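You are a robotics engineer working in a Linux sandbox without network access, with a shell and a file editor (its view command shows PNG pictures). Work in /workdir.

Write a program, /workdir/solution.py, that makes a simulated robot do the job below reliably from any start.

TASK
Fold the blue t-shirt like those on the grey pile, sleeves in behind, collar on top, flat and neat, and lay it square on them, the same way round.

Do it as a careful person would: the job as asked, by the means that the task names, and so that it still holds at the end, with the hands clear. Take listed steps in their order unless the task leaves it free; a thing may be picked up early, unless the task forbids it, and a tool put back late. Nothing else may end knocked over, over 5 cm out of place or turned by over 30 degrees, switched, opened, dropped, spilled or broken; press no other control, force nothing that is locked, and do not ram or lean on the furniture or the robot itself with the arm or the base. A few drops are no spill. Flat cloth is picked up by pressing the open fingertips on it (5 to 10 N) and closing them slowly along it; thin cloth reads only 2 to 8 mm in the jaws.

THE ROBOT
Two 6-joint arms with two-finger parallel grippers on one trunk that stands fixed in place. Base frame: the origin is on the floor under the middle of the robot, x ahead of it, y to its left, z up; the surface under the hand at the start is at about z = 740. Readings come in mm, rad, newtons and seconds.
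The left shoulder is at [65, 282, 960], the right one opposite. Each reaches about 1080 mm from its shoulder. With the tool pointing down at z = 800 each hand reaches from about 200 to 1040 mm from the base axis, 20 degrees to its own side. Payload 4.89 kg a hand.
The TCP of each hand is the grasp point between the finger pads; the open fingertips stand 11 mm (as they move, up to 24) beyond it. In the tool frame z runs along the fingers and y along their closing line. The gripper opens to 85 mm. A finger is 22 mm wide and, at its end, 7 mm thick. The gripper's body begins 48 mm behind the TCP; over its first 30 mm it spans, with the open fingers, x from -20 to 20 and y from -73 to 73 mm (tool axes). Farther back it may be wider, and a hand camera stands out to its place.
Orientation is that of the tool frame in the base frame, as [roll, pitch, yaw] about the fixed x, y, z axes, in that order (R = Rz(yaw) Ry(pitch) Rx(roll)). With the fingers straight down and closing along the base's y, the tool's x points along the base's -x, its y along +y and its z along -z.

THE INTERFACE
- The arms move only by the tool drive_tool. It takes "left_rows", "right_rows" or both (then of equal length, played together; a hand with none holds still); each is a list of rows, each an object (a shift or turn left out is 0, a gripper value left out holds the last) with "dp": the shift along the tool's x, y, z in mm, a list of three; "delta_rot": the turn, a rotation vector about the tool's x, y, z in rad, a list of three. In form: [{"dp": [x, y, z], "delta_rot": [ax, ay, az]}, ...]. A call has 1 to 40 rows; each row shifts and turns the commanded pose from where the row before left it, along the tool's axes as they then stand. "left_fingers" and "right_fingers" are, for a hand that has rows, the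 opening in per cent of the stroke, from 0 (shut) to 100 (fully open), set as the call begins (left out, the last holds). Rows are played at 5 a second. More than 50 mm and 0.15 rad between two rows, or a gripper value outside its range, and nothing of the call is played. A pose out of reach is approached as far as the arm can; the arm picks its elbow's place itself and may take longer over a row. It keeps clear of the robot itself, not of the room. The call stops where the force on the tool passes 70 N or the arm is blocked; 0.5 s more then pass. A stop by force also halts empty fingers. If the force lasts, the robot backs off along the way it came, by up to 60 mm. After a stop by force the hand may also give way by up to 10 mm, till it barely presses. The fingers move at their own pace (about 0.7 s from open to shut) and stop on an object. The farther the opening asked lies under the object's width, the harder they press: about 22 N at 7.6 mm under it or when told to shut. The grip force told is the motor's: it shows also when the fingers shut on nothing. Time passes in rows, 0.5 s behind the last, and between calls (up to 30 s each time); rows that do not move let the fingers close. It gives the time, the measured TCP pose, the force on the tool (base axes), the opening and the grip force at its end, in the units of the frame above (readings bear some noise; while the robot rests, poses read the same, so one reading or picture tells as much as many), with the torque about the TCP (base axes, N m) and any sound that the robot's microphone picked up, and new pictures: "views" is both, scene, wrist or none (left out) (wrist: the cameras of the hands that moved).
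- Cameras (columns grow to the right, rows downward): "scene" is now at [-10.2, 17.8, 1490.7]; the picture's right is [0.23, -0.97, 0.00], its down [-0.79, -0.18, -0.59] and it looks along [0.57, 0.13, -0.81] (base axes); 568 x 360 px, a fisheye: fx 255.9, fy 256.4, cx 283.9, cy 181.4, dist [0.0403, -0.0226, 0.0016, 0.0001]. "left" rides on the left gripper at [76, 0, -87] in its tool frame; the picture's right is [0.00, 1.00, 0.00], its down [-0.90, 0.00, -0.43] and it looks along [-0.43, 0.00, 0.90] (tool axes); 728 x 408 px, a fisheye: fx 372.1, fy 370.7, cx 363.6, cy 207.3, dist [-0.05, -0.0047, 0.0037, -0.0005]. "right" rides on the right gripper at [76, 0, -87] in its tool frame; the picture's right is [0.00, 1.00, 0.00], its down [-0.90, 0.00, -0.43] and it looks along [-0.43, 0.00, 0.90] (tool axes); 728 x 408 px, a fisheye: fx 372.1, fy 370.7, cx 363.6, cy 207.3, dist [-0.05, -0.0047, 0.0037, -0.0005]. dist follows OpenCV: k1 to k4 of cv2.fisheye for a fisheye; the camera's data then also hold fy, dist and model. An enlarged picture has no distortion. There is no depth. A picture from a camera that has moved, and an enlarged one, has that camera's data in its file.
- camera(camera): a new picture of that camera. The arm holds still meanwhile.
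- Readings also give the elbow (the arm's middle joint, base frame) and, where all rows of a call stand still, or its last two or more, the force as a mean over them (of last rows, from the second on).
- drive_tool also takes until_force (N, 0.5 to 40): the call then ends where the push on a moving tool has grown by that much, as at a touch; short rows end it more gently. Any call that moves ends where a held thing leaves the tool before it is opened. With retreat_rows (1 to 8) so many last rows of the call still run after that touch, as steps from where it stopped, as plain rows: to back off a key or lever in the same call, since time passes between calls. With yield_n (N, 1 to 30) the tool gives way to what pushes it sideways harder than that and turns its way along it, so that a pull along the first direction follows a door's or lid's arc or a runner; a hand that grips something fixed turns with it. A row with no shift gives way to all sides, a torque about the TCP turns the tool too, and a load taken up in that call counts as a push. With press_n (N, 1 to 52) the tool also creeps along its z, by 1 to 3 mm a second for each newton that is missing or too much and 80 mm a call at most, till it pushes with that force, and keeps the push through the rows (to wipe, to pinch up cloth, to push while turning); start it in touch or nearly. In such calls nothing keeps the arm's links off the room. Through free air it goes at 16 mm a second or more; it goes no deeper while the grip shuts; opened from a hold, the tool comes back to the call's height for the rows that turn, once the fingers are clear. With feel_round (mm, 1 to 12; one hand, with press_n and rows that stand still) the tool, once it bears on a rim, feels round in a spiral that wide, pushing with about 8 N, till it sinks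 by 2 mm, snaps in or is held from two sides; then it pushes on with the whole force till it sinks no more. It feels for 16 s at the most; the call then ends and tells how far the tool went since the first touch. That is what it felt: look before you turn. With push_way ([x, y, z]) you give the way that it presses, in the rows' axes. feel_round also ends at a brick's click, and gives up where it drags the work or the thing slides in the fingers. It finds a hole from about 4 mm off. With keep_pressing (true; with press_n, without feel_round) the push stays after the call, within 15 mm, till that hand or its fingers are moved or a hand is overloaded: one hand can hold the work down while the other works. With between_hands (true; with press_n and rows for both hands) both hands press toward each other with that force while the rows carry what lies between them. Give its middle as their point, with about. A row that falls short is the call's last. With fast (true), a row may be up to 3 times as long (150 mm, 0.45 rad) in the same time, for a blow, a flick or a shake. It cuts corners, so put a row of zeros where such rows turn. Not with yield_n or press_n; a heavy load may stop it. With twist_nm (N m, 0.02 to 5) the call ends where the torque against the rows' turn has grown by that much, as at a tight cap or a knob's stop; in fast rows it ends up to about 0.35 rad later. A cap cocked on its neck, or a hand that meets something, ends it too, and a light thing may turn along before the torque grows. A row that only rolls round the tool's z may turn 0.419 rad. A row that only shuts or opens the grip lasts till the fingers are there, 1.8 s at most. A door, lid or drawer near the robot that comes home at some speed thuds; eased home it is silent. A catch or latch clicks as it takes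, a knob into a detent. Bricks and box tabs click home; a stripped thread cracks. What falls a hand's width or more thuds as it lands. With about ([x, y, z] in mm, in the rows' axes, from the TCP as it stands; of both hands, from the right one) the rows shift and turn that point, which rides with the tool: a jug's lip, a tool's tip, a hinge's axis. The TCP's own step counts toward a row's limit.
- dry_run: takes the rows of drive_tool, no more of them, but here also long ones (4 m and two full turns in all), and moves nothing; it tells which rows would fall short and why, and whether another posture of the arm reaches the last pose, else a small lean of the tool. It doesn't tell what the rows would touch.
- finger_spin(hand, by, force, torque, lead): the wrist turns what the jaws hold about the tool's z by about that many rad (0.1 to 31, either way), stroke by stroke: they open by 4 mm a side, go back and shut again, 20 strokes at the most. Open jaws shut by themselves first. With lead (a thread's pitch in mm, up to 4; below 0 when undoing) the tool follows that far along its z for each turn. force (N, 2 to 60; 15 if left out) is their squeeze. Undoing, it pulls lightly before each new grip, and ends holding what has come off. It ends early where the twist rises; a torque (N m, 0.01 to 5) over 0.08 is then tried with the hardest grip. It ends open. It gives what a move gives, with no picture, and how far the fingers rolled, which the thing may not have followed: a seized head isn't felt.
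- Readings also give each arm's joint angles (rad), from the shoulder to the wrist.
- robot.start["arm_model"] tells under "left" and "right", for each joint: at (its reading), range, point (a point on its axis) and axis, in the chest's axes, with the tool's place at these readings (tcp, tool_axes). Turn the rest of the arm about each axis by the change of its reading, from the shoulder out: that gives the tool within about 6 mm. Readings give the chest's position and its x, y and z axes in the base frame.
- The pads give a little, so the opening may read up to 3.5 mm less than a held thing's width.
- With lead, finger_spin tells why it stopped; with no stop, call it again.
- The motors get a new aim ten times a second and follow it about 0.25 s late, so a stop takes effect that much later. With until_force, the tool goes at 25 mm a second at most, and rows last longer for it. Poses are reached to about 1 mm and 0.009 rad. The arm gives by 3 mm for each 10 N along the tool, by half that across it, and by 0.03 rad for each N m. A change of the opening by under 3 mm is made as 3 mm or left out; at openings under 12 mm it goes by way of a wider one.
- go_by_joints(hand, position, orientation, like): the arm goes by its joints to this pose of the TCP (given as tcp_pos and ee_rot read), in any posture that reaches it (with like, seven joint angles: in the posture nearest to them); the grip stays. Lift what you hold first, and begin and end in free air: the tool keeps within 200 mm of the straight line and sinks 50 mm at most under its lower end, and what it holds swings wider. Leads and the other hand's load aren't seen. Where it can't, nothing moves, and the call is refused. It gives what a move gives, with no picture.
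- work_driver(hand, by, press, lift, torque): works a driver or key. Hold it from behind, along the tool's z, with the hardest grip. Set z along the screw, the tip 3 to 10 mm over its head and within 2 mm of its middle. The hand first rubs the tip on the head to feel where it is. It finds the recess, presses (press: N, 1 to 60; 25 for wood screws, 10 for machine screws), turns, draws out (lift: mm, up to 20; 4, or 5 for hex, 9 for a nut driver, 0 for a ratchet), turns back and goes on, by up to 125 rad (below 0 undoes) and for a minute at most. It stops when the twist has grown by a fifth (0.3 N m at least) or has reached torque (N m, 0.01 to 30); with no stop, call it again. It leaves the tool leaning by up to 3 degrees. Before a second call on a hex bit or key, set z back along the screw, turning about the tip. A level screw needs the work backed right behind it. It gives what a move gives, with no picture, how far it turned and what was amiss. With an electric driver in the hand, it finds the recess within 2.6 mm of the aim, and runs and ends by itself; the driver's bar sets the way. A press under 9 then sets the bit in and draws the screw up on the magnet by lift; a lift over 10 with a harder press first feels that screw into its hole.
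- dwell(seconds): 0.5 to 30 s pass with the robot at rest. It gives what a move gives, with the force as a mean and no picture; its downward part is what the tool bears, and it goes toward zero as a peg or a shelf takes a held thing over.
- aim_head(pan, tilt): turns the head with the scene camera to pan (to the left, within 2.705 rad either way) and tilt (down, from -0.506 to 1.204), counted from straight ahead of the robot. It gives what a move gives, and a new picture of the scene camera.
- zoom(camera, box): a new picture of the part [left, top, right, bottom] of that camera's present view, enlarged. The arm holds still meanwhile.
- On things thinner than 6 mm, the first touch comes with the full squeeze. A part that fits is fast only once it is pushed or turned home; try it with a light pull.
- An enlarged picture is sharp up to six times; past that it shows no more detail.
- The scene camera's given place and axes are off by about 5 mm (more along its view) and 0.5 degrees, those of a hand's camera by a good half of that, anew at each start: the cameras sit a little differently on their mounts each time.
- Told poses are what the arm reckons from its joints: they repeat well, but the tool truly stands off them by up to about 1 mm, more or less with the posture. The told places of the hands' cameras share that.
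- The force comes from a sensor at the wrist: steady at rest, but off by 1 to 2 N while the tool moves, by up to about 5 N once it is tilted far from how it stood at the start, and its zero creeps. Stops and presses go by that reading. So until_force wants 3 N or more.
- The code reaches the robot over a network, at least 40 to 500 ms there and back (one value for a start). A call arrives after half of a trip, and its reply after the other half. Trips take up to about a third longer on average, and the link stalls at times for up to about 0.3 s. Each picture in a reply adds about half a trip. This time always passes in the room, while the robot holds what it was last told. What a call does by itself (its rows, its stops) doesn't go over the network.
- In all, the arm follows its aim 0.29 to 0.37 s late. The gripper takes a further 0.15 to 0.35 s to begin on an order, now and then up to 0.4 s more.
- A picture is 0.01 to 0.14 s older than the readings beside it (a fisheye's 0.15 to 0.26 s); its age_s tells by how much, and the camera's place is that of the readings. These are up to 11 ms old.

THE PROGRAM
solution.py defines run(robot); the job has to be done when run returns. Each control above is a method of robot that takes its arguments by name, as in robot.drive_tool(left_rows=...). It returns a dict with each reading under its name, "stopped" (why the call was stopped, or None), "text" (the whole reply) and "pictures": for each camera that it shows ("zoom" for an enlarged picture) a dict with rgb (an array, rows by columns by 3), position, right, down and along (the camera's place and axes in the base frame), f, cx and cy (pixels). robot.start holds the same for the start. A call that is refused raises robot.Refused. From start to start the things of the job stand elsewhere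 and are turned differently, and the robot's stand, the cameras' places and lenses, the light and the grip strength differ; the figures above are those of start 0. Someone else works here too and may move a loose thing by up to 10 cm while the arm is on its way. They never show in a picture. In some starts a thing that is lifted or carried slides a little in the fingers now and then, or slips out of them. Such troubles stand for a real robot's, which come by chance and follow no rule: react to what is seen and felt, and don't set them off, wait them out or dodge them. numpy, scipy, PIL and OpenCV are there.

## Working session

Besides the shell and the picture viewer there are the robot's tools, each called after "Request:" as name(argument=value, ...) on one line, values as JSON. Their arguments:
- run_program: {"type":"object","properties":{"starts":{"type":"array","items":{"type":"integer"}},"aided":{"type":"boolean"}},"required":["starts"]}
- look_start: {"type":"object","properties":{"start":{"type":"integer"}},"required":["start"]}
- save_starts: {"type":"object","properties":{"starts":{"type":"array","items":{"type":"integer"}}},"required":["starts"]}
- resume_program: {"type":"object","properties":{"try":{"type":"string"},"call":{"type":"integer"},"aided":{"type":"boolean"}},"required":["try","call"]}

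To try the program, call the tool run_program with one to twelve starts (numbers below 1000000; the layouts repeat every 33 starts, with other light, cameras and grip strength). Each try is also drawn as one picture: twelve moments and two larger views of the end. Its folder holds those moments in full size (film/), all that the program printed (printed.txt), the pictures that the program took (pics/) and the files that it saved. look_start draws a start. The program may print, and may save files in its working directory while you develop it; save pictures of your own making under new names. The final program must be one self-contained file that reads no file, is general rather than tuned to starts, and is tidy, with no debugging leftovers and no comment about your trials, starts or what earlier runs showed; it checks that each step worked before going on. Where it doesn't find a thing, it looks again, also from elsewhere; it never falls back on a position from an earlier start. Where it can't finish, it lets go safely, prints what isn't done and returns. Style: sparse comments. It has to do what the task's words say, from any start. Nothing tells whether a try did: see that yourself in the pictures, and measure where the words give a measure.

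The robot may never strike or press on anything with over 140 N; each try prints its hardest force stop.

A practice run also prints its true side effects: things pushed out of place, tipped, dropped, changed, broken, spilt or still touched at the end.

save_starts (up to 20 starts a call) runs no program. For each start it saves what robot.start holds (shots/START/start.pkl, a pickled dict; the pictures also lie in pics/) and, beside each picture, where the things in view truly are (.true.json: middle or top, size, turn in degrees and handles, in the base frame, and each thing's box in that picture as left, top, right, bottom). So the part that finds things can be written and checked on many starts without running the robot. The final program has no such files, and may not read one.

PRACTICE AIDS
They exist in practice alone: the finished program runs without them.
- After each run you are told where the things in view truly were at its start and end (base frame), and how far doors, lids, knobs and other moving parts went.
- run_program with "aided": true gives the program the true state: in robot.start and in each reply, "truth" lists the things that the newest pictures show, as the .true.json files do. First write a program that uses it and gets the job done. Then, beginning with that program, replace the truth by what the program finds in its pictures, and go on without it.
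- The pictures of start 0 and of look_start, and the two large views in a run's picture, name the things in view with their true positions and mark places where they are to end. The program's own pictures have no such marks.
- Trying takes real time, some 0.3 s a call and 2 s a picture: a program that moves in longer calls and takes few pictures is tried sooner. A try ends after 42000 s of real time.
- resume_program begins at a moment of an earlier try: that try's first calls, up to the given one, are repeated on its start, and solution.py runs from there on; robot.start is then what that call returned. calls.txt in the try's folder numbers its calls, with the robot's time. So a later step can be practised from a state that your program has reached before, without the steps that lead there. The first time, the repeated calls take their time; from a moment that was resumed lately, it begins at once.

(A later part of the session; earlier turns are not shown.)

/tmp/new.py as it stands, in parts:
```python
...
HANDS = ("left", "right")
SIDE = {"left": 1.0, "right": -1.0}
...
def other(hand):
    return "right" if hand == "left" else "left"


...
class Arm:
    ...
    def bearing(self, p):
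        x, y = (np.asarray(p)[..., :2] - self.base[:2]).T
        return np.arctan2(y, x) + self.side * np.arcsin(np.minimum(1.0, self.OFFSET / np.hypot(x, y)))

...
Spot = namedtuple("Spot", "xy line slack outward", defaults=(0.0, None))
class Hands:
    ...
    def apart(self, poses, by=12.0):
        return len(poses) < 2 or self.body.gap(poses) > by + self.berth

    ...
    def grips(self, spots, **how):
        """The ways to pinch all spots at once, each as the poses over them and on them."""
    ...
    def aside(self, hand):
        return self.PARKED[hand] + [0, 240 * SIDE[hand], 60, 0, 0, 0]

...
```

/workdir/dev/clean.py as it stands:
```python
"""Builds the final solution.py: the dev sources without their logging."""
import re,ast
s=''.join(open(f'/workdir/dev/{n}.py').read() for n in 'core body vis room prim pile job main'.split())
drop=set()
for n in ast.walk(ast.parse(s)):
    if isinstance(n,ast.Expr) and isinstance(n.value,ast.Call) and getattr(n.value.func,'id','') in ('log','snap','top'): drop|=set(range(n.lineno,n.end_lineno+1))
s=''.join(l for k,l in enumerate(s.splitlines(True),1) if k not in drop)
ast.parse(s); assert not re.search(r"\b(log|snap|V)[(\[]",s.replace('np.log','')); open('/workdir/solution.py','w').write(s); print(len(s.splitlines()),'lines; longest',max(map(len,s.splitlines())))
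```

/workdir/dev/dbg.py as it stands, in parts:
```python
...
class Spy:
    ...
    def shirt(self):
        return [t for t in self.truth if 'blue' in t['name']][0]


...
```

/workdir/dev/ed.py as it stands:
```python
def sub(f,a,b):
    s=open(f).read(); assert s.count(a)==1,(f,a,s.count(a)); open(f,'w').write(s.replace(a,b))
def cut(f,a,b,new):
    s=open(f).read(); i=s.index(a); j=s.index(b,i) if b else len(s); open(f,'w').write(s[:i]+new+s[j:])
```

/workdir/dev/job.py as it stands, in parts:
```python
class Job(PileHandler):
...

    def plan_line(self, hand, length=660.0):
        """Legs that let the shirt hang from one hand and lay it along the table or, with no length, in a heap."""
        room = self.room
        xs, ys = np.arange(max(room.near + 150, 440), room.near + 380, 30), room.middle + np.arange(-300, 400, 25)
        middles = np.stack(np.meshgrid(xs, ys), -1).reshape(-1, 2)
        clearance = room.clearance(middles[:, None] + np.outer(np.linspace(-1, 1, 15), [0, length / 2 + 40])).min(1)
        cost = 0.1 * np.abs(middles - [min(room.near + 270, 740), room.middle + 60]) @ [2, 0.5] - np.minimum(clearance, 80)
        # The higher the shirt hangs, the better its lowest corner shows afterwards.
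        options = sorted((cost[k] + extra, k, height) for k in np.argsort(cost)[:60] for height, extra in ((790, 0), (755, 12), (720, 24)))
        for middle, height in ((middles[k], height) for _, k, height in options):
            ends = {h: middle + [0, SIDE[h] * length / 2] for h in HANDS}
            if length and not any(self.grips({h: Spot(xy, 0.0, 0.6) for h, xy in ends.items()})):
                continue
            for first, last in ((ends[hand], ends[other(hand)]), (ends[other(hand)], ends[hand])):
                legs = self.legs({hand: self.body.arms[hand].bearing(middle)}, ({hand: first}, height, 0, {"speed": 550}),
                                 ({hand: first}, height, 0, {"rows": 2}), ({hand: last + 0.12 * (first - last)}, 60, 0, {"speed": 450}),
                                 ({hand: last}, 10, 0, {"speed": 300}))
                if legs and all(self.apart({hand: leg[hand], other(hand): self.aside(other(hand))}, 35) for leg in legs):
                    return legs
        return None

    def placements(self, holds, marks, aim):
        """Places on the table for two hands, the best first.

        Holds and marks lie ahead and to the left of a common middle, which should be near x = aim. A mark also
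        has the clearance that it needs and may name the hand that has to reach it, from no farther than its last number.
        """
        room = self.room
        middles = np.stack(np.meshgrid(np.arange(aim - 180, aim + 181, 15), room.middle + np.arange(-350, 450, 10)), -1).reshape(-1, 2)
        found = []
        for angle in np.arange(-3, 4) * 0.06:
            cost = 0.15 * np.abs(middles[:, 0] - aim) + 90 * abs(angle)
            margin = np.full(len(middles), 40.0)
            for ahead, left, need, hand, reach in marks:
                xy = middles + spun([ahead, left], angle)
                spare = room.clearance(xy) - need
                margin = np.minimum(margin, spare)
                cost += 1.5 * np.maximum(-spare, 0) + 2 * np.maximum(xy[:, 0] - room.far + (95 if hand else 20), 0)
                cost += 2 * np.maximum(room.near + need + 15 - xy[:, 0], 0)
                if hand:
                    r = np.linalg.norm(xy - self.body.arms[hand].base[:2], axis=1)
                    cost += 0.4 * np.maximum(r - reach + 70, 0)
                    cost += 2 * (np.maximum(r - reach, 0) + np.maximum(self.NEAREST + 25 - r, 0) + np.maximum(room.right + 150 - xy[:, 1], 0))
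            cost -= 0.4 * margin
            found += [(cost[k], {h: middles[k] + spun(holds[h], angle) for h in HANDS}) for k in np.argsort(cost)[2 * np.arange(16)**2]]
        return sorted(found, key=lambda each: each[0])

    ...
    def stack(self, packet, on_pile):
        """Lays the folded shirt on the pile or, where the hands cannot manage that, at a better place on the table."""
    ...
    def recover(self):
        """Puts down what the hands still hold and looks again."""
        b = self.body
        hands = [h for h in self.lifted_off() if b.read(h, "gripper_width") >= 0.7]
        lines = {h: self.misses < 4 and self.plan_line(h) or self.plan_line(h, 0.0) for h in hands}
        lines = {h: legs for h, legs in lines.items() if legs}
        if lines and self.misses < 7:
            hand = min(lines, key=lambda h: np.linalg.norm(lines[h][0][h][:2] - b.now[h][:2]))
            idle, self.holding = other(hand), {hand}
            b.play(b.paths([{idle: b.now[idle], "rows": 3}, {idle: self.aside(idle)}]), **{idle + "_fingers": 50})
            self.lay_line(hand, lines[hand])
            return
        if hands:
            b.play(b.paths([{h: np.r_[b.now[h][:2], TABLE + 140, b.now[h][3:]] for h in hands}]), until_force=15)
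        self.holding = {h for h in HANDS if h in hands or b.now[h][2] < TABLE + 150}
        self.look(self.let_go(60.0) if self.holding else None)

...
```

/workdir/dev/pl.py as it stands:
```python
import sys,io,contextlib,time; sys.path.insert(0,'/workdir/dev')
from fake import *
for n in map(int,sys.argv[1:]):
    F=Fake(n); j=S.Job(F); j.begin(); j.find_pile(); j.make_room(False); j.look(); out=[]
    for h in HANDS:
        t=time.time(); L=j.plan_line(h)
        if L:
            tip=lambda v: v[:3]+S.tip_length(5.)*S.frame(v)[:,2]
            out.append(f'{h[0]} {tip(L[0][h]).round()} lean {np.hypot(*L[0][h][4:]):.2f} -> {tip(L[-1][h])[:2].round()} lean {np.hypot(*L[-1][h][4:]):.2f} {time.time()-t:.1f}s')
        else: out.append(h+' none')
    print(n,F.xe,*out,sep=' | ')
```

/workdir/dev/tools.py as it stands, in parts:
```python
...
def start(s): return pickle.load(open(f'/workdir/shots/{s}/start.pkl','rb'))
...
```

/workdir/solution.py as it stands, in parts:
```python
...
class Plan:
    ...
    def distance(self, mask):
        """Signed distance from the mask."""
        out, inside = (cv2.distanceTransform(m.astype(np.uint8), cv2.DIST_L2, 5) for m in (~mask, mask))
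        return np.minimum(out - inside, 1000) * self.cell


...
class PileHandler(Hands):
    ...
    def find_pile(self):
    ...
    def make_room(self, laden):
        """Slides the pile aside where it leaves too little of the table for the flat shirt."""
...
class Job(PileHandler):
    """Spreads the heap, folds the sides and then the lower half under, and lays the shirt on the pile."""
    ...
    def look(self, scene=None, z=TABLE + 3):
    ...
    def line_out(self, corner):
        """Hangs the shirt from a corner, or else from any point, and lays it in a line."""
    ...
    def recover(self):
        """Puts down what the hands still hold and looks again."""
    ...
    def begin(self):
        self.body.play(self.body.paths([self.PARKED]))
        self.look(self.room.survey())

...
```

View /workdir/pics/b.png

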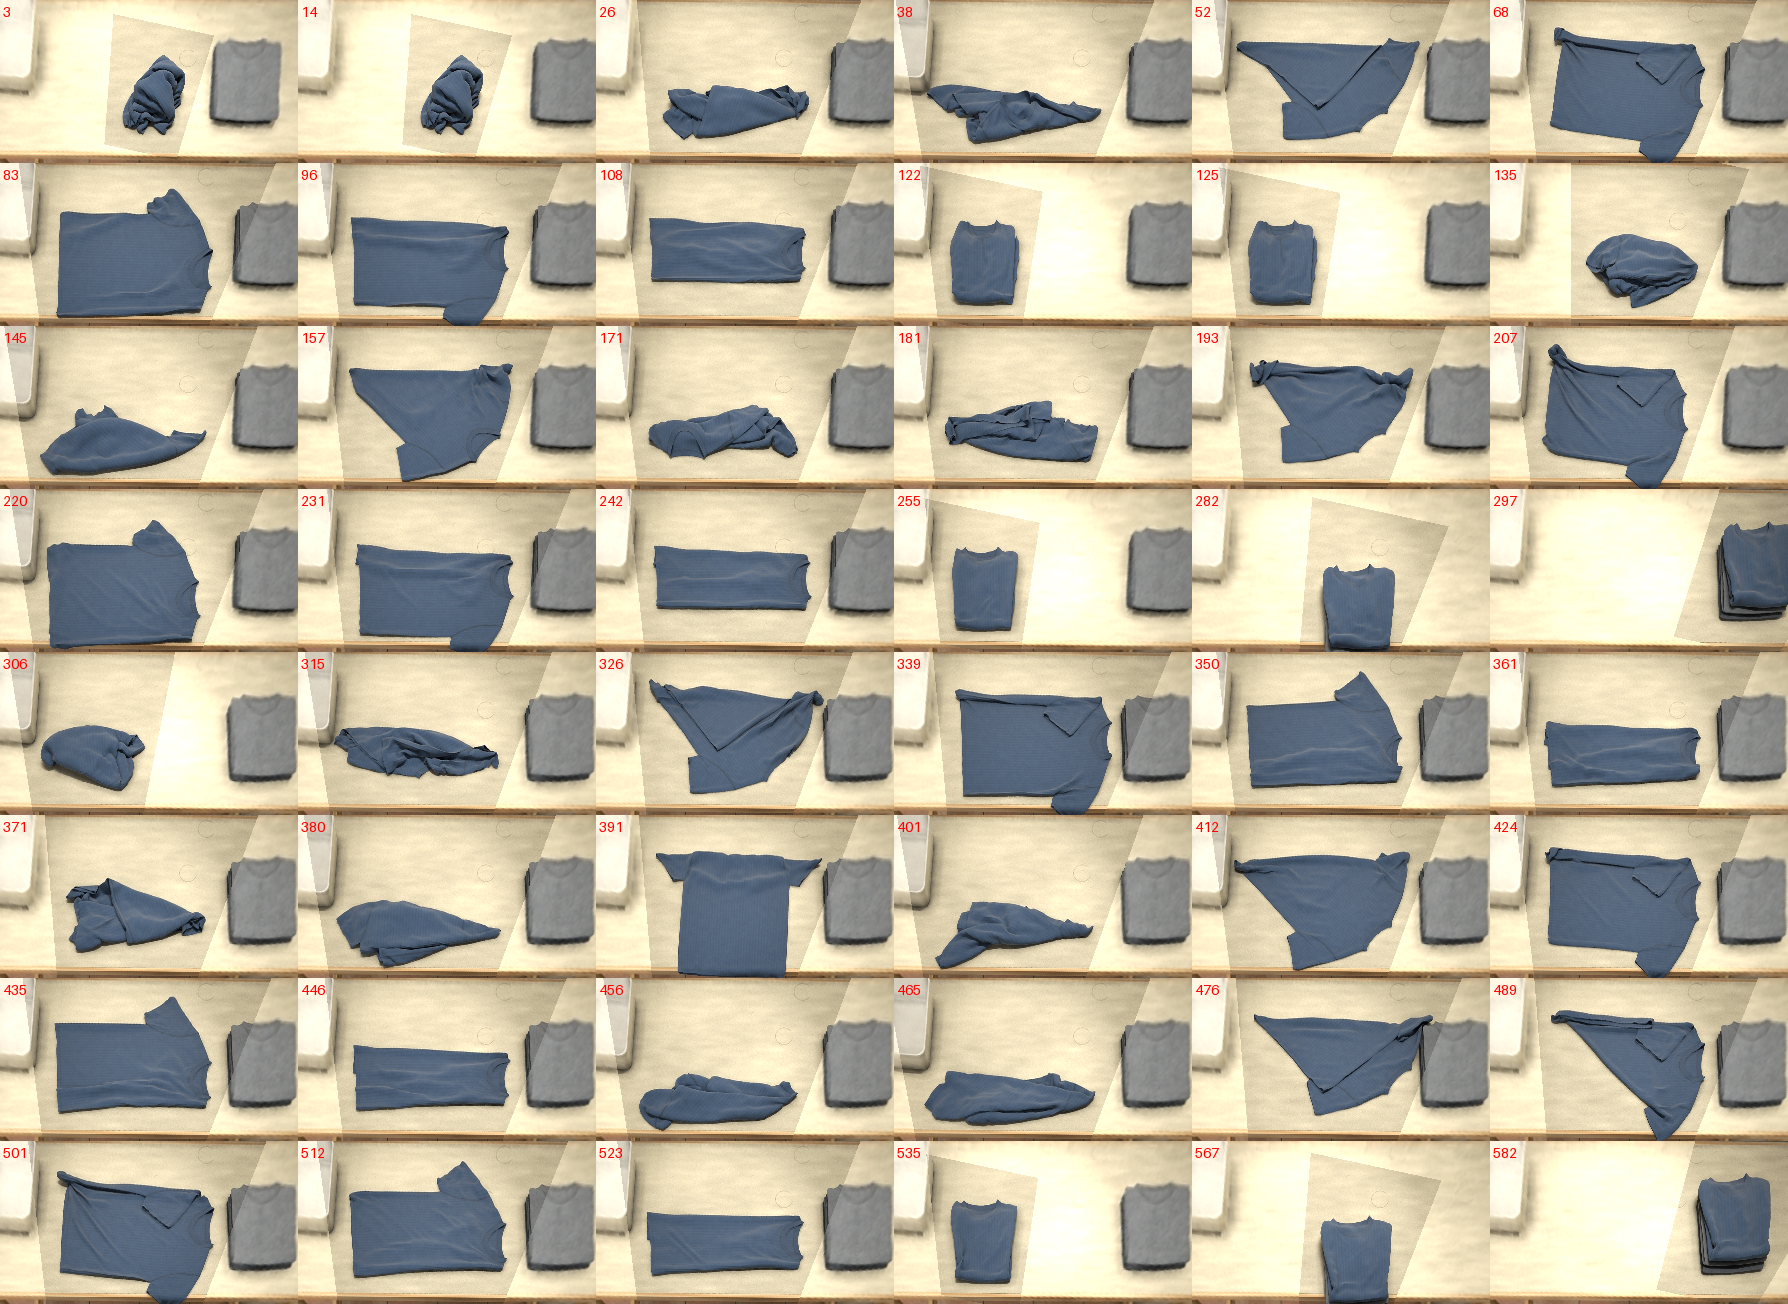

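View /workdir/pics/a.png

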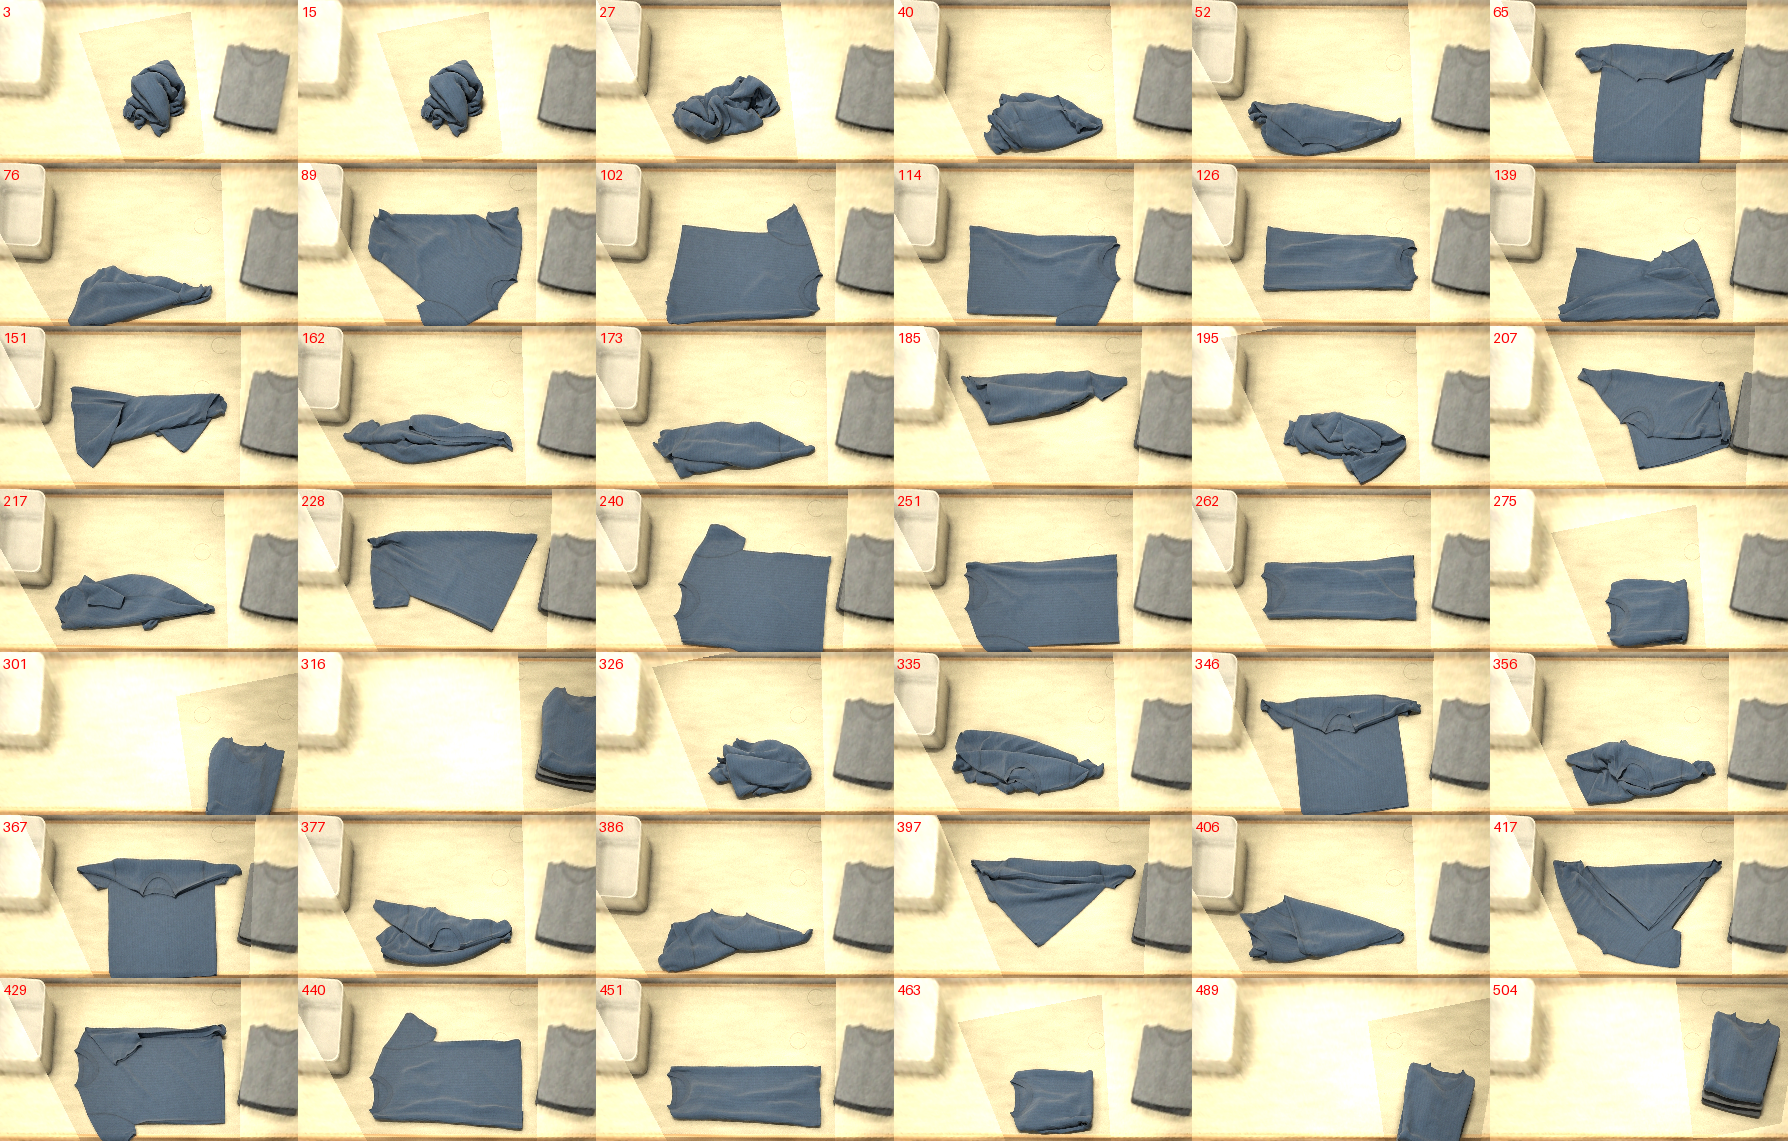

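```bash
cd /workdir/dev && python - <<'E'
from ed import *
cut('job.py','    def plan_line(self, hand','    def placements(','''    def plan_line(self, hand, lengths=(770.0, 715.0, 660.0), lead=1):
        """Legs that let the shirt hang from one hand and lay it along the table or, with no length, in a heap."""
        room = self.room
        xs, ys = np.arange(max(room.near + 150, 440), room.near + 380, 30), room.middle + np.arange(-300, 400, 25)
        middles = np.stack(np.meshgrid(xs, ys), -1).reshape(-1, 2)
        options = []
        for length in lengths:
            clearance = room.clearance(middles[:, None] + np.outer(np.linspace(-1, 1, 15), [0, length / 2 + 40])).min(1)
            cost = 0.1 * np.abs(middles - [min(room.near + 270, 740), room.middle + 60]) @ [2, 0.5] - np.minimum(clearance, 80)
            # The higher the shirt hangs and the longer the line, the better its lowest corner shows afterwards.
            options += [(cost[k] - 0.35 * (length + height), k, length, height) for k in np.argsort(cost)[:60] for height in (790, 755, 720)]
        for _, k, length, height in sorted(options):
            ends = {h: middles[k] + [0, SIDE[h] * length / 2] for h in HANDS}
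            ways = ((0, height, {"speed": 550}), (0, height, {"rows": 2}), (0.17 * lead, height - 60 * lead, {"speed": 400}),
                    (0.88, 60, {"speed": 450}), (1, 10, {"speed": 300}))
            for first, last in ((ends[hand], ends[other(hand)]), (ends[other(hand)], ends[hand])):
                legs = self.legs({hand: self.body.arms[hand].bearing(middles[k])},
                                 *(({hand: first + part * (last - first)}, z, 0, pace) for part, z, pace in ways))
                if legs and all(self.apart({hand: leg[hand], other(hand): self.aside(other(hand))}, 35) for leg in legs):
                    if not length or any(self.grips({h: Spot(xy, 0.0, 0.6) for h, xy in ends.items()})):
                        return legs
        return None

''')
sub('job.py','self.plan_line(h, 0.0)','self.plan_line(h, (0.0,))')
E
python clean.py; python pl.py 0 1 8 14 28 4 13 3 31 5 30 24 6 20
```

```text
1618 lines; longest 157
0 | 200 | l [ 440.  458. 1530.] lean 0.45 -> [ 440. -257.] lean 0.00 0.5s | r [ 500. -255. 1530.] lean 0.45 -> [500. 405.] lean 0.15 0.2s
1 | 250 | l [ 440. -431. 1460.] lean 1.35 -> [440. 229.] lean 0.00 1.7s | r [ 440. -636. 1530.] lean 0.45 -> [440. 134.] lean 0.00 0.1s
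8 | 300 | l [ 451.  552. 1530.] lean 0.45 -> [ 451. -218.] lean 0.00 0.1s | r [ 481. -218. 1530.] lean 0.45 -> [481. 552.] lean 0.75 0.1s
14 | 300 | l [ 451.  600. 1530.] lean 0.45 -> [ 451. -170.] lean 0.00 0.1s | r [ 511. -165. 1530.] lean 0.60 -> [511. 495.] lean 0.60 0.3s
28 | 350 | l [ 498.  525. 1530.] lean 0.45 -> [ 498. -245.] lean 0.00 0.1s | r [ 498. -245. 1530.] lean 0.45 -> [498. 525.] lean 0.60 0.1s
4 | 400 | l [ 551.  538. 1530.] lean 0.60 -> [ 551. -232.] lean 0.00 0.1s | r [ 551. -257. 1530.] lean 0.60 -> [551. 513.] lean 0.75 0.1s
13 | 450 | l [ 599.  485. 1530.] lean 0.60 -> [ 599. -285.] lean 0.00 0.1s | r [ 599. -285. 1530.] lean 0.60 -> [599. 485.] lean 0.75 0.1s
3 | 500 | l [ 647.  681. 1530.] lean 0.75 -> [647. -89.] lean 0.00 0.1s | right none
31 | 500 | l [ 646.  343. 1530.] lean 0.75 -> [ 646. -427.] lean 0.60 0.1s | r [ 646. -427. 1530.] lean 0.75 -> [646. 343.] lean 0.30 0.1s
5 | 550 | l [ 697.  438. 1530.] lean 0.75 -> [ 697. -332.] lean 0.30 0.1s | r [ 697. -330. 1530.] lean 0.75 -> [697. 385.] lean 0.60 0.1s
30 | 550 | l [ 701.  713. 1530.] lean 0.90 -> [701. -57.] lean 0.00 0.1s | right none
24 | 200 | l [ 470.  476. 1530.] lean 0.45 -> [ 470. -184.] lean 0.00 0.1s | r [ 500. -184. 1530.] lean 0.60 -> [500. 476.] lean 0.45 0.1s
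6 | 250 | l [ 440.  602. 1530.] lean 0.45 -> [ 440. -168.] lean 0.00 0.1s | r [ 500. -163. 1530.] lean 0.60 -> [500. 497.] lean 0.45 0.2s
20 | 250 | l [ 440.  511. 1530.] lean 0.45 -> [ 440. -259.] lean 0.00 0.1s | r [ 440. -254. 1530.] lean 0.45 -> [440. 406.] lean 0.00 0.1s
```

```bash
cd /workdir/dev && python clean.py && cat >> ../solution.py <<'E'


def run(robot):
    job = Job(robot)
    job.begin(); job.find_pile(); job.make_room(False); job.look()
    V = {"A": ((660.0,), 0), "B": ((770.0, 715.0, 660.0), 1), "C": ((770.0, 715.0, 660.0), 0)}
    k = int(abs(robot.start["left_tcp_pos"][0]) * 10) % 3
    order = ("BBCCAABBCC"[2 * k:])[:6]
    for v in order[0] + order:
        job.plan_line = lambda hand, lengths=V[v][0], lead=V[v][1]: Job.plan_line(job, hand, lengths, lead)
        try:
            job.line_out(job.corner)
        except (Again, robot.Refused) as e:
            print("X", v, e); job.misses = 1; job.recover(); job.misses = 0
            continue
        t = [t for t in job.body.state.get("truth", []) if "blue" in t["name"]]
        if t and len(t[0]["own_corners"]) == 4:
            c = np.array(t[0]["own_corners"]); ends = job.shirt.ends()
            ends = ends[np.argsort(-np.linalg.norm(ends - job.corner, axis=1))]
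            d = spatial.distance.cdist(ends, c[:, :2])
            print("L", v, "len %.0f" % np.linalg.norm(ends[0] - ends[1]), "held", d[0].argmin(), "%.0f" % d[0].min(), "free", d[1].round().astype(int).tolist())
    raise RuntimeError("experiment only")
E
python fake.py 8 30 2>&1 | cut -c1-200
```

```text
1618 lines; longest 157
.redirect_stdout(o): S.run(F)
                                        ~~~~~^^^
  File "/workdir/solution.py", line 1640, in run
    raise RuntimeError("experiment only")
RuntimeError: experiment only

8 300 .lllllll  [  0. -86.] clock 152.3 cpu 3 5 ['relined']
.redirect_stdout(o): S.run(F)
                                        ~~~~~^^^
  File "/workdir/solution.py", line 1640, in run
    raise RuntimeError("experiment only")
RuntimeError: experiment only

30 550 .lllllll  [   0. -152.] clock 153.3 cpu 14 5 ['relined']
```

Request:
run_program(starts=[3,4,5,6,8,11,13,14,17,22,28,30], aided=true)

```text
start 3: the program crashed; ended at 209 s after 78 calls; force stops 0; side effects: shop shirts was pushed out of place; picture: runs/030_start3/film.png
truly, at the start (base frame, mm): blue work t-shirt middle [741.0, 240.0, 779.0], its own corners (two of the hem, then the upper outer ends) [[641.0, 327.0, 742.0], [705.0, 275.0, 742.0], [703.0, 181.0, 741.0], [713.0, 382.0, 741.0]], the middle of its top edge [849.0, 185.0, 742.0], 14% lying open; folded work t-shirt middle [763.0, -230.0, 769.0], turned -88.0 degrees; folded work t-shirt middle [779.0, -224.0, 749.0], turned -90.0 degrees
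truly, at the end (base frame, mm): blue work t-shirt middle [642.0, 406.0, 757.0], its own corners (two of the hem, then the upper outer ends) [[598.0, 217.0, 741.0], [663.0, -17.0, 763.0], [604.0, 337.0, 741.0], [764.0, 698.0, 753.0]], the middle of its top edge [576.0, 604.0, 754.0], 35% lying open
L C len 590 held 0 82 free [562, 205, 19, 469]
L C len 762 held 2 3 free [17, 285, 759, 124]
L C len 733 held 0 27 free [711, 418, 107, 230]
L A len 676 held 2 295 free [114, 33, 383, 382]
L A len 700 held 1 6 free [403, 695, 208, 21]
L B len 696 held 3 19 free [207, 4, 75, 677]
L B len 754 held 1 4 free [524, 753, 405, 97]
Traceback (most recent call last):
  File "solution.py", line 1640, in run
    raise RuntimeError("experiment only")
RuntimeError: experiment only

start 4: the program crashed; ended at 181 s after 76 calls; force stops 0; side effects: shop shirts was pushed out of place; picture: runs/030_start4/film.png
truly, at the start (base frame, mm): blue work t-shirt middle [672.0, 48.0, 779.0], its own corners (two of the hem, then the upper outer ends) [[545.0, 87.0, 742.0], [625.0, 65.0, 742.0], [662.0, -21.0, 741.0], [588.0, 166.0, 741.0]], the middle of its top edge [794.0, 43.0, 742.0], 14% lying open; folded work t-shirt middle [663.0, -364.0, 769.0], turned -91.0 degrees; folded work t-shirt middle [680.0, -362.0, 749.0], turned -94.0 degrees
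truly, at the end (base frame, mm): blue work t-shirt middle [532.0, 141.0, 755.0], its own corners (two of the hem, then the upper outer ends) [[452.0, 526.0, 742.0], [535.0, 279.0, 742.0], [576.0, -208.0, 750.0], [613.0, 281.0, 754.0]], the middle of its top edge [628.0, -51.0, 742.0], 33% lying open
X A stopped in row 11 (left hand): the held thing left the tool; the commanded pose is now the measured one
L A len 692 held 3 22 free [218, 104, 51, 680]
L A len 678 held 2 8 free [76, 317, 673, 99]
L B len 717 held 0 58 free [665, 458, 37, 231]
L B len 722 held 2 31 free [27, 209, 719, 352]
L C len 773 held 0 23 free [796, 447, 34, 332]
L C len 754 held 2 21 free [66, 279, 768, 294]
Traceback (most recent call last):
  File "solution.py", line 1640, in run
    raise RuntimeError("experiment only")
RuntimeError: experiment only

start 5: the program crashed; ended at 229 s after 76 calls; force stops 0; side effects: shop shirts was pushed out of place; picture: runs/030_start5/film.png
truly, at the start (base frame, mm): blue work t-shirt middle [774.0, -151.0, 779.0], its own corners (two of the hem, then the upper outer ends) [[652.0, -100.0, 742.0], [729.0, -129.0, 742.0], [757.0, -219.0, 741.0], [702.0, -25.0, 741.0]], the middle of its top edge [894.0, -169.0, 742.0], 14% lying open
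truly, at the end (base frame, mm): blue work t-shirt middle [666.0, 88.0, 756.0], its own corners (two of the hem, then the upper outer ends) [[705.0, -278.0, 748.0], [734.0, 29.0, 747.0], [629.0, 382.0, 748.0], [734.0, 128.0, 742.0]], the middle of its top edge [780.0, 333.0, 746.0], 31% lying open
L B len 711 held 0 28 free [699, 276, 20, 328]
L B len 716 held 2 5 free [30, 377, 716, 385]
L B len 746 held 0 14 free [747, 437, 10, 354]
L C len 723 held 2 2 free [17, 215, 724, 153]
L C len 735 held 0 27 free [709, 290, 17, 337]
L A len 720 held 2 12 free [31, 206, 712, 105]
L A len 706 held 0 29 free [678, 380, 17, 286]
Traceback (most recent call last):
  File "solution.py", line 1640, in run
    raise RuntimeError("experiment only")
RuntimeError: experiment only

start 6: the program crashed; ended at 192 s after 71 calls; force stops 0; side effects: none; picture: runs/030_start6/film.png
truly, at the start (base frame, mm): blue work t-shirt middle [529.0, 138.0, 779.0], its own corners (two of the hem, then the upper outer ends) [[434.0, 231.0, 742.0], [495.0, 175.0, 742.0], [487.0, 82.0, 741.0], [509.0, 282.0, 741.0]], the middle of its top edge [633.0, 77.0, 742.0], 14% lying open; folded work t-shirt middle [510.0, -376.0, 769.0], turned -85.0 degrees; folded work t-shirt middle [525.0, -366.0, 749.0], turned -88.0 degrees
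truly, at the end (base frame, mm): blue work t-shirt middle [520.0, 178.0, 758.0], its own corners (two of the hem, then the upper outer ends) [[486.0, 527.0, 767.0], [536.0, 190.0, 758.0], [605.0, -49.0, 742.0], [439.0, 63.0, 777.0]], the middle of its top edge [442.0, -15.0, 742.0], 30% lying open
L B len 539 held 0 51 free [524, 160, 13, 433]
L B len 771 held 2 6 free [14, 222, 766, 169]
L B len 765 held 0 11 free [754, 334, 7, 334]
L C len 736 held 2 15 free [22, 175, 721, 47]
L C len 685 held 0 6 free [683, 417, 134, 224]
L A len 711 held 2 243 free [24, 120, 484, 385]
L A len 636 held 0 52 free [610, 270, 25, 209]
Traceback (most recent call last):
  File "solution.py", line 1640, in run
    raise RuntimeError("experiment only")
RuntimeError: experiment only

start 8: the program crashed; ended at 200 s after 78 calls; force stops 0; side effects: shop shirts was pushed out of place; picture: runs/030_start8/film.png
truly, at the start (base frame, mm): blue work t-shirt middle [549.0, 87.0, 779.0], its own corners (two of the hem, then the upper outer ends) [[421.0, 123.0, 742.0], [501.0, 103.0, 742.0], [540.0, 18.0, 741.0], [461.0, 203.0, 741.0]], the middle of its top edge [670.0, 85.0, 742.0], 14% lying open; folded work t-shirt middle [515.0, -427.0, 769.0], turned -89.0 degrees; folded work t-shirt middle [532.0, -423.0, 749.0], turned -92.0 degrees
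truly, at the end (base frame, mm): blue work t-shirt middle [484.0, 201.0, 756.0], its own corners (two of the hem, then the upper outer ends) [[434.0, -206.0, 757.0], [470.0, 25.0, 742.0], [553.0, 497.0, 741.0], [459.0, 345.0, 769.0]], the middle of its top edge [448.0, 463.0, 766.0], 35% lying open
L A len 636 held 0 39 free [618, 233, 59, 152]
L A len 712 held 2 114 free [4, 290, 610, 281]
L A len 723 held 0 7 free [725, 380, 20, 283]
L B len 725 held 2 28 free [56, 281, 698, 72]
L B len 511 held 0 55 free [456, 193, 52, 461]
L C len 572 held 2 133 free [8, 99, 442, 187]
L C len 718 held 0 40 free [718, 485, 58, 169]
Traceback (most recent call last):
  File "solution.py", line 1640, in run
    raise RuntimeError("experiment only")
RuntimeError: experiment only

start 11: the program crashed; ended at 203 s after 77 calls; force stops 0; side effects: shop shirts was pushed out of place; picture: runs/030_start11/film.png
truly, at the start (base frame, mm): blue work t-shirt middle [561.0, 49.0, 779.0], its own corners (two of the hem, then the upper outer ends) [[439.0, 99.0, 742.0], [516.0, 70.0, 742.0], [545.0, -19.0, 741.0], [488.0, 174.0, 741.0]], the middle of its top edge [682.0, 32.0, 742.0], 14% lying open; folded work t-shirt middle [608.0, -333.0, 769.0], turned -100.0 degrees; folded work t-shirt middle [624.0, -332.0, 749.0], turned -102.0 degrees; white washing tub middle [735.0, 640.0, 775.0], turned -4.0 degrees
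truly, at the end (base frame, mm): blue work t-shirt middle [435.0, 257.0, 754.0], its own corners (two of the hem, then the upper outer ends) [[460.0, -148.0, 742.0], [405.0, 147.0, 745.0], [542.0, 557.0, 759.0], [368.0, 241.0, 741.0]], the middle of its top edge [386.0, 433.0, 748.0], 35% lying open
L C len 686 held 0 74 free [637, 311, 23, 335]
L C len 703 held 2 29 free [85, 188, 680, 83]
L C len 731 held 0 99 free [634, 302, 17, 335]
L A len 733 held 2 27 free [4, 264, 720, 206]
L A len 732 held 0 19 free [719, 416, 31, 283]
L B len 728 held 2 27 free [26, 308, 706, 172]
L B len 768 held 0 29 free [739, 463, 31, 392]
Traceback (most recent call last):
  File "solution.py", line 1640, in run
    raise RuntimeError("experiment only")
RuntimeError: experiment only

start 13: the program crashed; ended at 199 s after 76 calls; force stops 0; side effects: shop shirts was pushed out of place; picture: runs/030_start13/film.png
truly, at the start (base frame, mm): blue work t-shirt middle [672.0, -4.0, 779.0], its own corners (two of the hem, then the upper outer ends) [[561.0, 69.0, 742.0], [632.0, 26.0, 742.0], [643.0, -67.0, 741.0], [624.0, 133.0, 741.0]], the middle of its top edge [787.0, -42.0, 742.0], 14% lying open; folded work t-shirt middle [746.0, -445.0, 769.0], turned -88.0 degrees
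truly, at the end (base frame, mm): blue work t-shirt middle [632.0, 64.0, 756.0], its own corners (two of the hem, then the upper outer ends) [[699.0, -256.0, 744.0], [686.0, -123.0, 742.0], [544.0, 251.0, 741.0], [635.0, 147.0, 741.0]], the middle of its top edge [620.0, 302.0, 741.0], 31% lying open
L B len 647 held 0 75 free [602, 252, 34, 272]
L B len 705 held 2 271 free [10, 187, 472, 324]
L B len 747 held 0 10 free [738, 396, 115, 251]
L C len 681 held 2 168 free [91, 143, 518, 290]
L C len 682 held 0 86 free [605, 479, 136, 199]
L A len 690 held 2 202 free [92, 138, 498, 307]
L A len 690 held 0 58 free [633, 500, 182, 233]
Traceback (most recent call last):
  File "solution.py", line 1640, in run
    raise RuntimeError("experiment only")
RuntimeError: experiment only

start 14: the program crashed; ended at 170 s after 70 calls; force stops 0; side effects: none; picture: runs/030_start14/film.png
truly, at the start (base frame, mm): blue work t-shirt middle [488.0, 159.0, 779.0], its own corners (two of the hem, then the upper outer ends) [[370.0, 219.0, 742.0], [445.0, 184.0, 742.0], [467.0, 93.0, 741.0], [426.0, 290.0, 741.0]], the middle of its top edge [607.0, 133.0, 742.0], 14% lying open; folded work t-shirt middle [569.0, -362.0, 769.0], turned -84.0 degrees; folded work t-shirt middle [584.0, -351.0, 749.0], turned -87.0 degrees
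truly, at the end (base frame, mm): blue work t-shirt middle [417.0, 261.0, 755.0], its own corners (two of the hem, then the upper outer ends) [[445.0, -58.0, 746.0], [412.0, 316.0, 788.0], [415.0, 528.0, 741.0], [378.0, 180.0, 741.0]], the middle of its top edge [497.0, 496.0, 742.0], 28% lying open
L A len 625 held 0 41 free [614, 237, 81, 134]
L A len 707 held 2 78 free [46, 246, 637, 391]
L A len 723 held 0 17 free [709, 514, 88, 282]
L B len 753 held 2 120 free [21, 271, 647, 322]
L B len 746 held 0 26 free [742, 390, 27, 206]
L C len 723 held 2 9 free [61, 304, 728, 144]
L C len 696 held 0 47 free [653, 279, 90, 409]
Traceback (most recent call last):
  File "solution.py", line 1640, in run
    raise RuntimeError("experiment only")
RuntimeError: experiment only

start 17: the program crashed; ended at 191 s after 78 calls; force stops 0; side effects: shop shirts was pushed out of place; picture: runs/030_start17/film.png
truly, at the start (base frame, mm): blue work t-shirt middle [483.0, -50.0, 779.0], its own corners (two of the hem, then the upper outer ends) [[362.0, 3.0, 742.0], [438.0, -28.0, 742.0], [465.0, -118.0, 741.0], [413.0, 77.0, 741.0]], the middle of its top edge [603.0, -70.0, 742.0], 14% lying open; folded work t-shirt middle [573.0, -441.0, 769.0], turned -92.0 degrees; folded work t-shirt middle [590.0, -440.0, 749.0], turned -95.0 degrees
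truly, at the end (base frame, mm): blue work t-shirt middle [471.0, 154.0, 757.0], its own corners (two of the hem, then the upper outer ends) [[425.0, -17.0, 771.0], [381.0, -166.0, 742.0], [535.0, -34.0, 751.0], [448.0, 419.0, 768.0]], the middle of its top edge [469.0, 205.0, 779.0], 33% lying open
L C len 671 held 0 90 free [615, 325, 40, 282]
L C len 724 held 2 51 free [16, 310, 682, 11]
L C len 654 held 0 43 free [615, 316, 25, 630]
L A len 671 held 2 73 free [123, 292, 616, 30]
L A len 659 held 3 49 free [115, 68, 98, 621]
L B len 626 held 1 182 free [271, 447, 386, 27]
L B len 664 held 3 93 free [151, 9, 203, 583]
Traceback (most recent call last):
  File "solution.py", line 1640, in run
    raise RuntimeError("experiment only")
RuntimeError: experiment only

start 22: the program crashed; ended at 193 s after 76 calls; force stops 0; side effects: shop shirts was pushed out of place; picture: runs/030_start22/film.png
truly, at the start (base frame, mm): blue work t-shirt middle [602.0, 123.0, 779.0], its own corners (two of the hem, then the upper outer ends) [[502.0, 210.0, 742.0], [566.0, 158.0, 742.0], [565.0, 64.0, 741.0], [572.0, 266.0, 741.0]], the middle of its top edge [711.0, 70.0, 742.0], 14% lying open; folded work t-shirt middle [631.0, -300.0, 769.0], turned -88.0 degrees; folded work t-shirt middle [649.0, -294.0, 749.0], turned -91.0 degrees
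truly, at the end (base frame, mm): blue work t-shirt middle [538.0, 195.0, 761.0], its own corners (two of the hem, then the upper outer ends) [[630.0, 23.0, 742.0], [585.0, -65.0, 741.0], [495.0, 316.0, 745.0], [610.0, 296.0, 745.0]], the middle of its top edge [452.0, 457.0, 748.0], 27% lying open
L B len 643 held 0 81 free [591, 281, 30, 240]
L B len 701 held 2 23 free [14, 167, 679, 294]
L B len 763 held 0 14 free [757, 412, 61, 295]
L C len 700 held 2 160 free [66, 173, 549, 369]
L C len 718 held 0 68 free [664, 430, 169, 267]
L A len 668 held 2 126 free [50, 91, 550, 263]
L A len 661 held 1 93 free [490, 568, 182, 226]
Traceback (most recent call last):
  File "solution.py", line 1640, in run
    raise RuntimeError("experiment only")
RuntimeError: experiment only

start 28: the program crashed; ended at 187 s after 76 calls; force stops 0; side effects: none; picture: runs/030_start28/film.png
truly, at the start (base frame, mm): blue work t-shirt middle [607.0, -89.0, 779.0], its own corners (two of the hem, then the upper outer ends) [[481.0, -50.0, 742.0], [560.0, -71.0, 742.0], [597.0, -158.0, 741.0], [523.0, 30.0, 741.0]], the middle of its top edge [729.0, -94.0, 742.0], 14% lying open; folded work t-shirt middle [640.0, -497.0, 769.0], turned -68.0 degrees; folded work t-shirt middle [649.0, -493.0, 749.0], turned -71.0 degrees
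truly, at the end (base frame, mm): blue work t-shirt middle [508.0, 104.0, 758.0], its own corners (two of the hem, then the upper outer ends) [[525.0, -267.0, 747.0], [535.0, 25.0, 742.0], [584.0, 312.0, 746.0], [578.0, 257.0, 782.0]], the middle of its top edge [532.0, 318.0, 751.0], 29% lying open
L A len 663 held 0 76 free [599, 292, 41, 186]
L A len 709 held 2 58 free [20, 313, 657, 283]
L A len 748 held 0 39 free [715, 385, 71, 192]
L B len 716 held 2 67 free [16, 180, 649, 351]
L B len 749 held 0 25 free [742, 416, 158, 243]
L C len 733 held 2 200 free [46, 156, 549, 254]
L C len 693 held 0 55 free [645, 362, 168, 189]
Traceback (most recent call last):
  File "solution.py", line 1640, in run
    raise RuntimeError("experiment only")
RuntimeError: experiment only

start 30: the program crashed; ended at 206 s after 76 calls; force stops 0; side effects: shop shirts was pushed out of place; picture: runs/030_start30/film.png
truly, at the start (base frame, mm): blue work t-shirt middle [787.0, 198.0, 779.0], its own corners (two of the hem, then the upper outer ends) [[688.0, 286.0, 742.0], [751.0, 233.0, 742.0], [749.0, 140.0, 741.0], [759.0, 341.0, 741.0]], the middle of its top edge [895.0, 143.0, 742.0], 14% lying open; folded work t-shirt middle [853.0, -223.0, 769.0], turned -100.0 degrees; folded work t-shirt middle [869.0, -222.0, 749.0], turned -102.0 degrees
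truly, at the end (base frame, mm): blue work t-shirt middle [644.0, 263.0, 755.0], its own corners (two of the hem, then the upper outer ends) [[585.0, 670.0, 744.0], [689.0, 414.0, 754.0], [696.0, 13.0, 741.0], [701.0, 362.0, 746.0]], the middle of its top edge [732.0, 97.0, 742.0], 33% lying open
L C len 667 held 0 79 free [640, 302, 56, 215]
L C len 694 held 2 279 free [290, 12, 444, 419]
L C len 756 held 1 4 free [359, 758, 343, 5]
L A len 691 held 3 13 free [198, 127, 30, 682]
L A len 698 held 2 16 free [65, 157, 686, 164]
L B len 715 held 0 52 free [666, 343, 124, 264]
L B len 760 held 2 96 free [1, 277, 667, 330]
Traceback (most recent call last):
  File "solution.py", line 1640, in run
    raise RuntimeError("experiment only")
RuntimeError: experiment only
```

```bash
cd /workdir && cp old_dev_029/solution_029.py solution.py && python - <<'E'
import glob,re,numpy as np
R={}
for f in glob.glob('/workdir/runs/030_*/printed.txt'):
    L=[l for l in open(f) if l[:2] in('L ','X ')]
    for l in L[1:]:
        m=re.match(r'L (.) len (\d+) held (\d) (\d+) free (\[.*\])',l)
        if m:
            v,ln,h,d,fr=m.groups(); h=int(h); fr=eval(fr); R.setdefault(v,[]).append((int(ln),h,int(d),fr[(h+2)%4],min(fr)))
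for v in 'ABC':
    r=np.array(R[v]); g=r[r[:,2]<60]
    print(v,len(r),'len',r[:,0].mean().round(),'free end within 40 of a corner %.2f'%(r[:,4]<40).mean(),'median',np.median(r[:,4]),'| held at corner',len(g),'diagonal within 40: %.2f'%(g[:,3]<40).mean(),'from hem',sorted(g[g[:,1]<2,3].tolist()),'from sleeve',sorted(g[g[:,1]>=2,3].tolist()))
E
```

```text
A 24 len 697.0 free end within 40 of a corner 0.54 median 32.0 | held at corner 16 diagonal within 40: 0.50 from hem [17, 20, 21, 25, 31, 71, 88, 182] from sleeve [4, 20, 31, 65, 68, 76, 104, 127]
B 24 len 719.0 free end within 40 of a corner 0.71 median 27.0 | held at corner 18 diagonal within 40: 0.61 from hem [7, 10, 27, 31, 37, 52, 61, 97, 115, 124, 158] from sleeve [4, 14, 14, 26, 27, 30, 56]
C 24 len 712.0 free end within 40 of a corner 0.46 median 52.0 | held at corner 16 diagonal within 40: 0.50 from hem [5, 17, 25, 34, 58, 90, 107, 134, 168] from sleeve [16, 17, 17, 22, 61, 66, 85]
```

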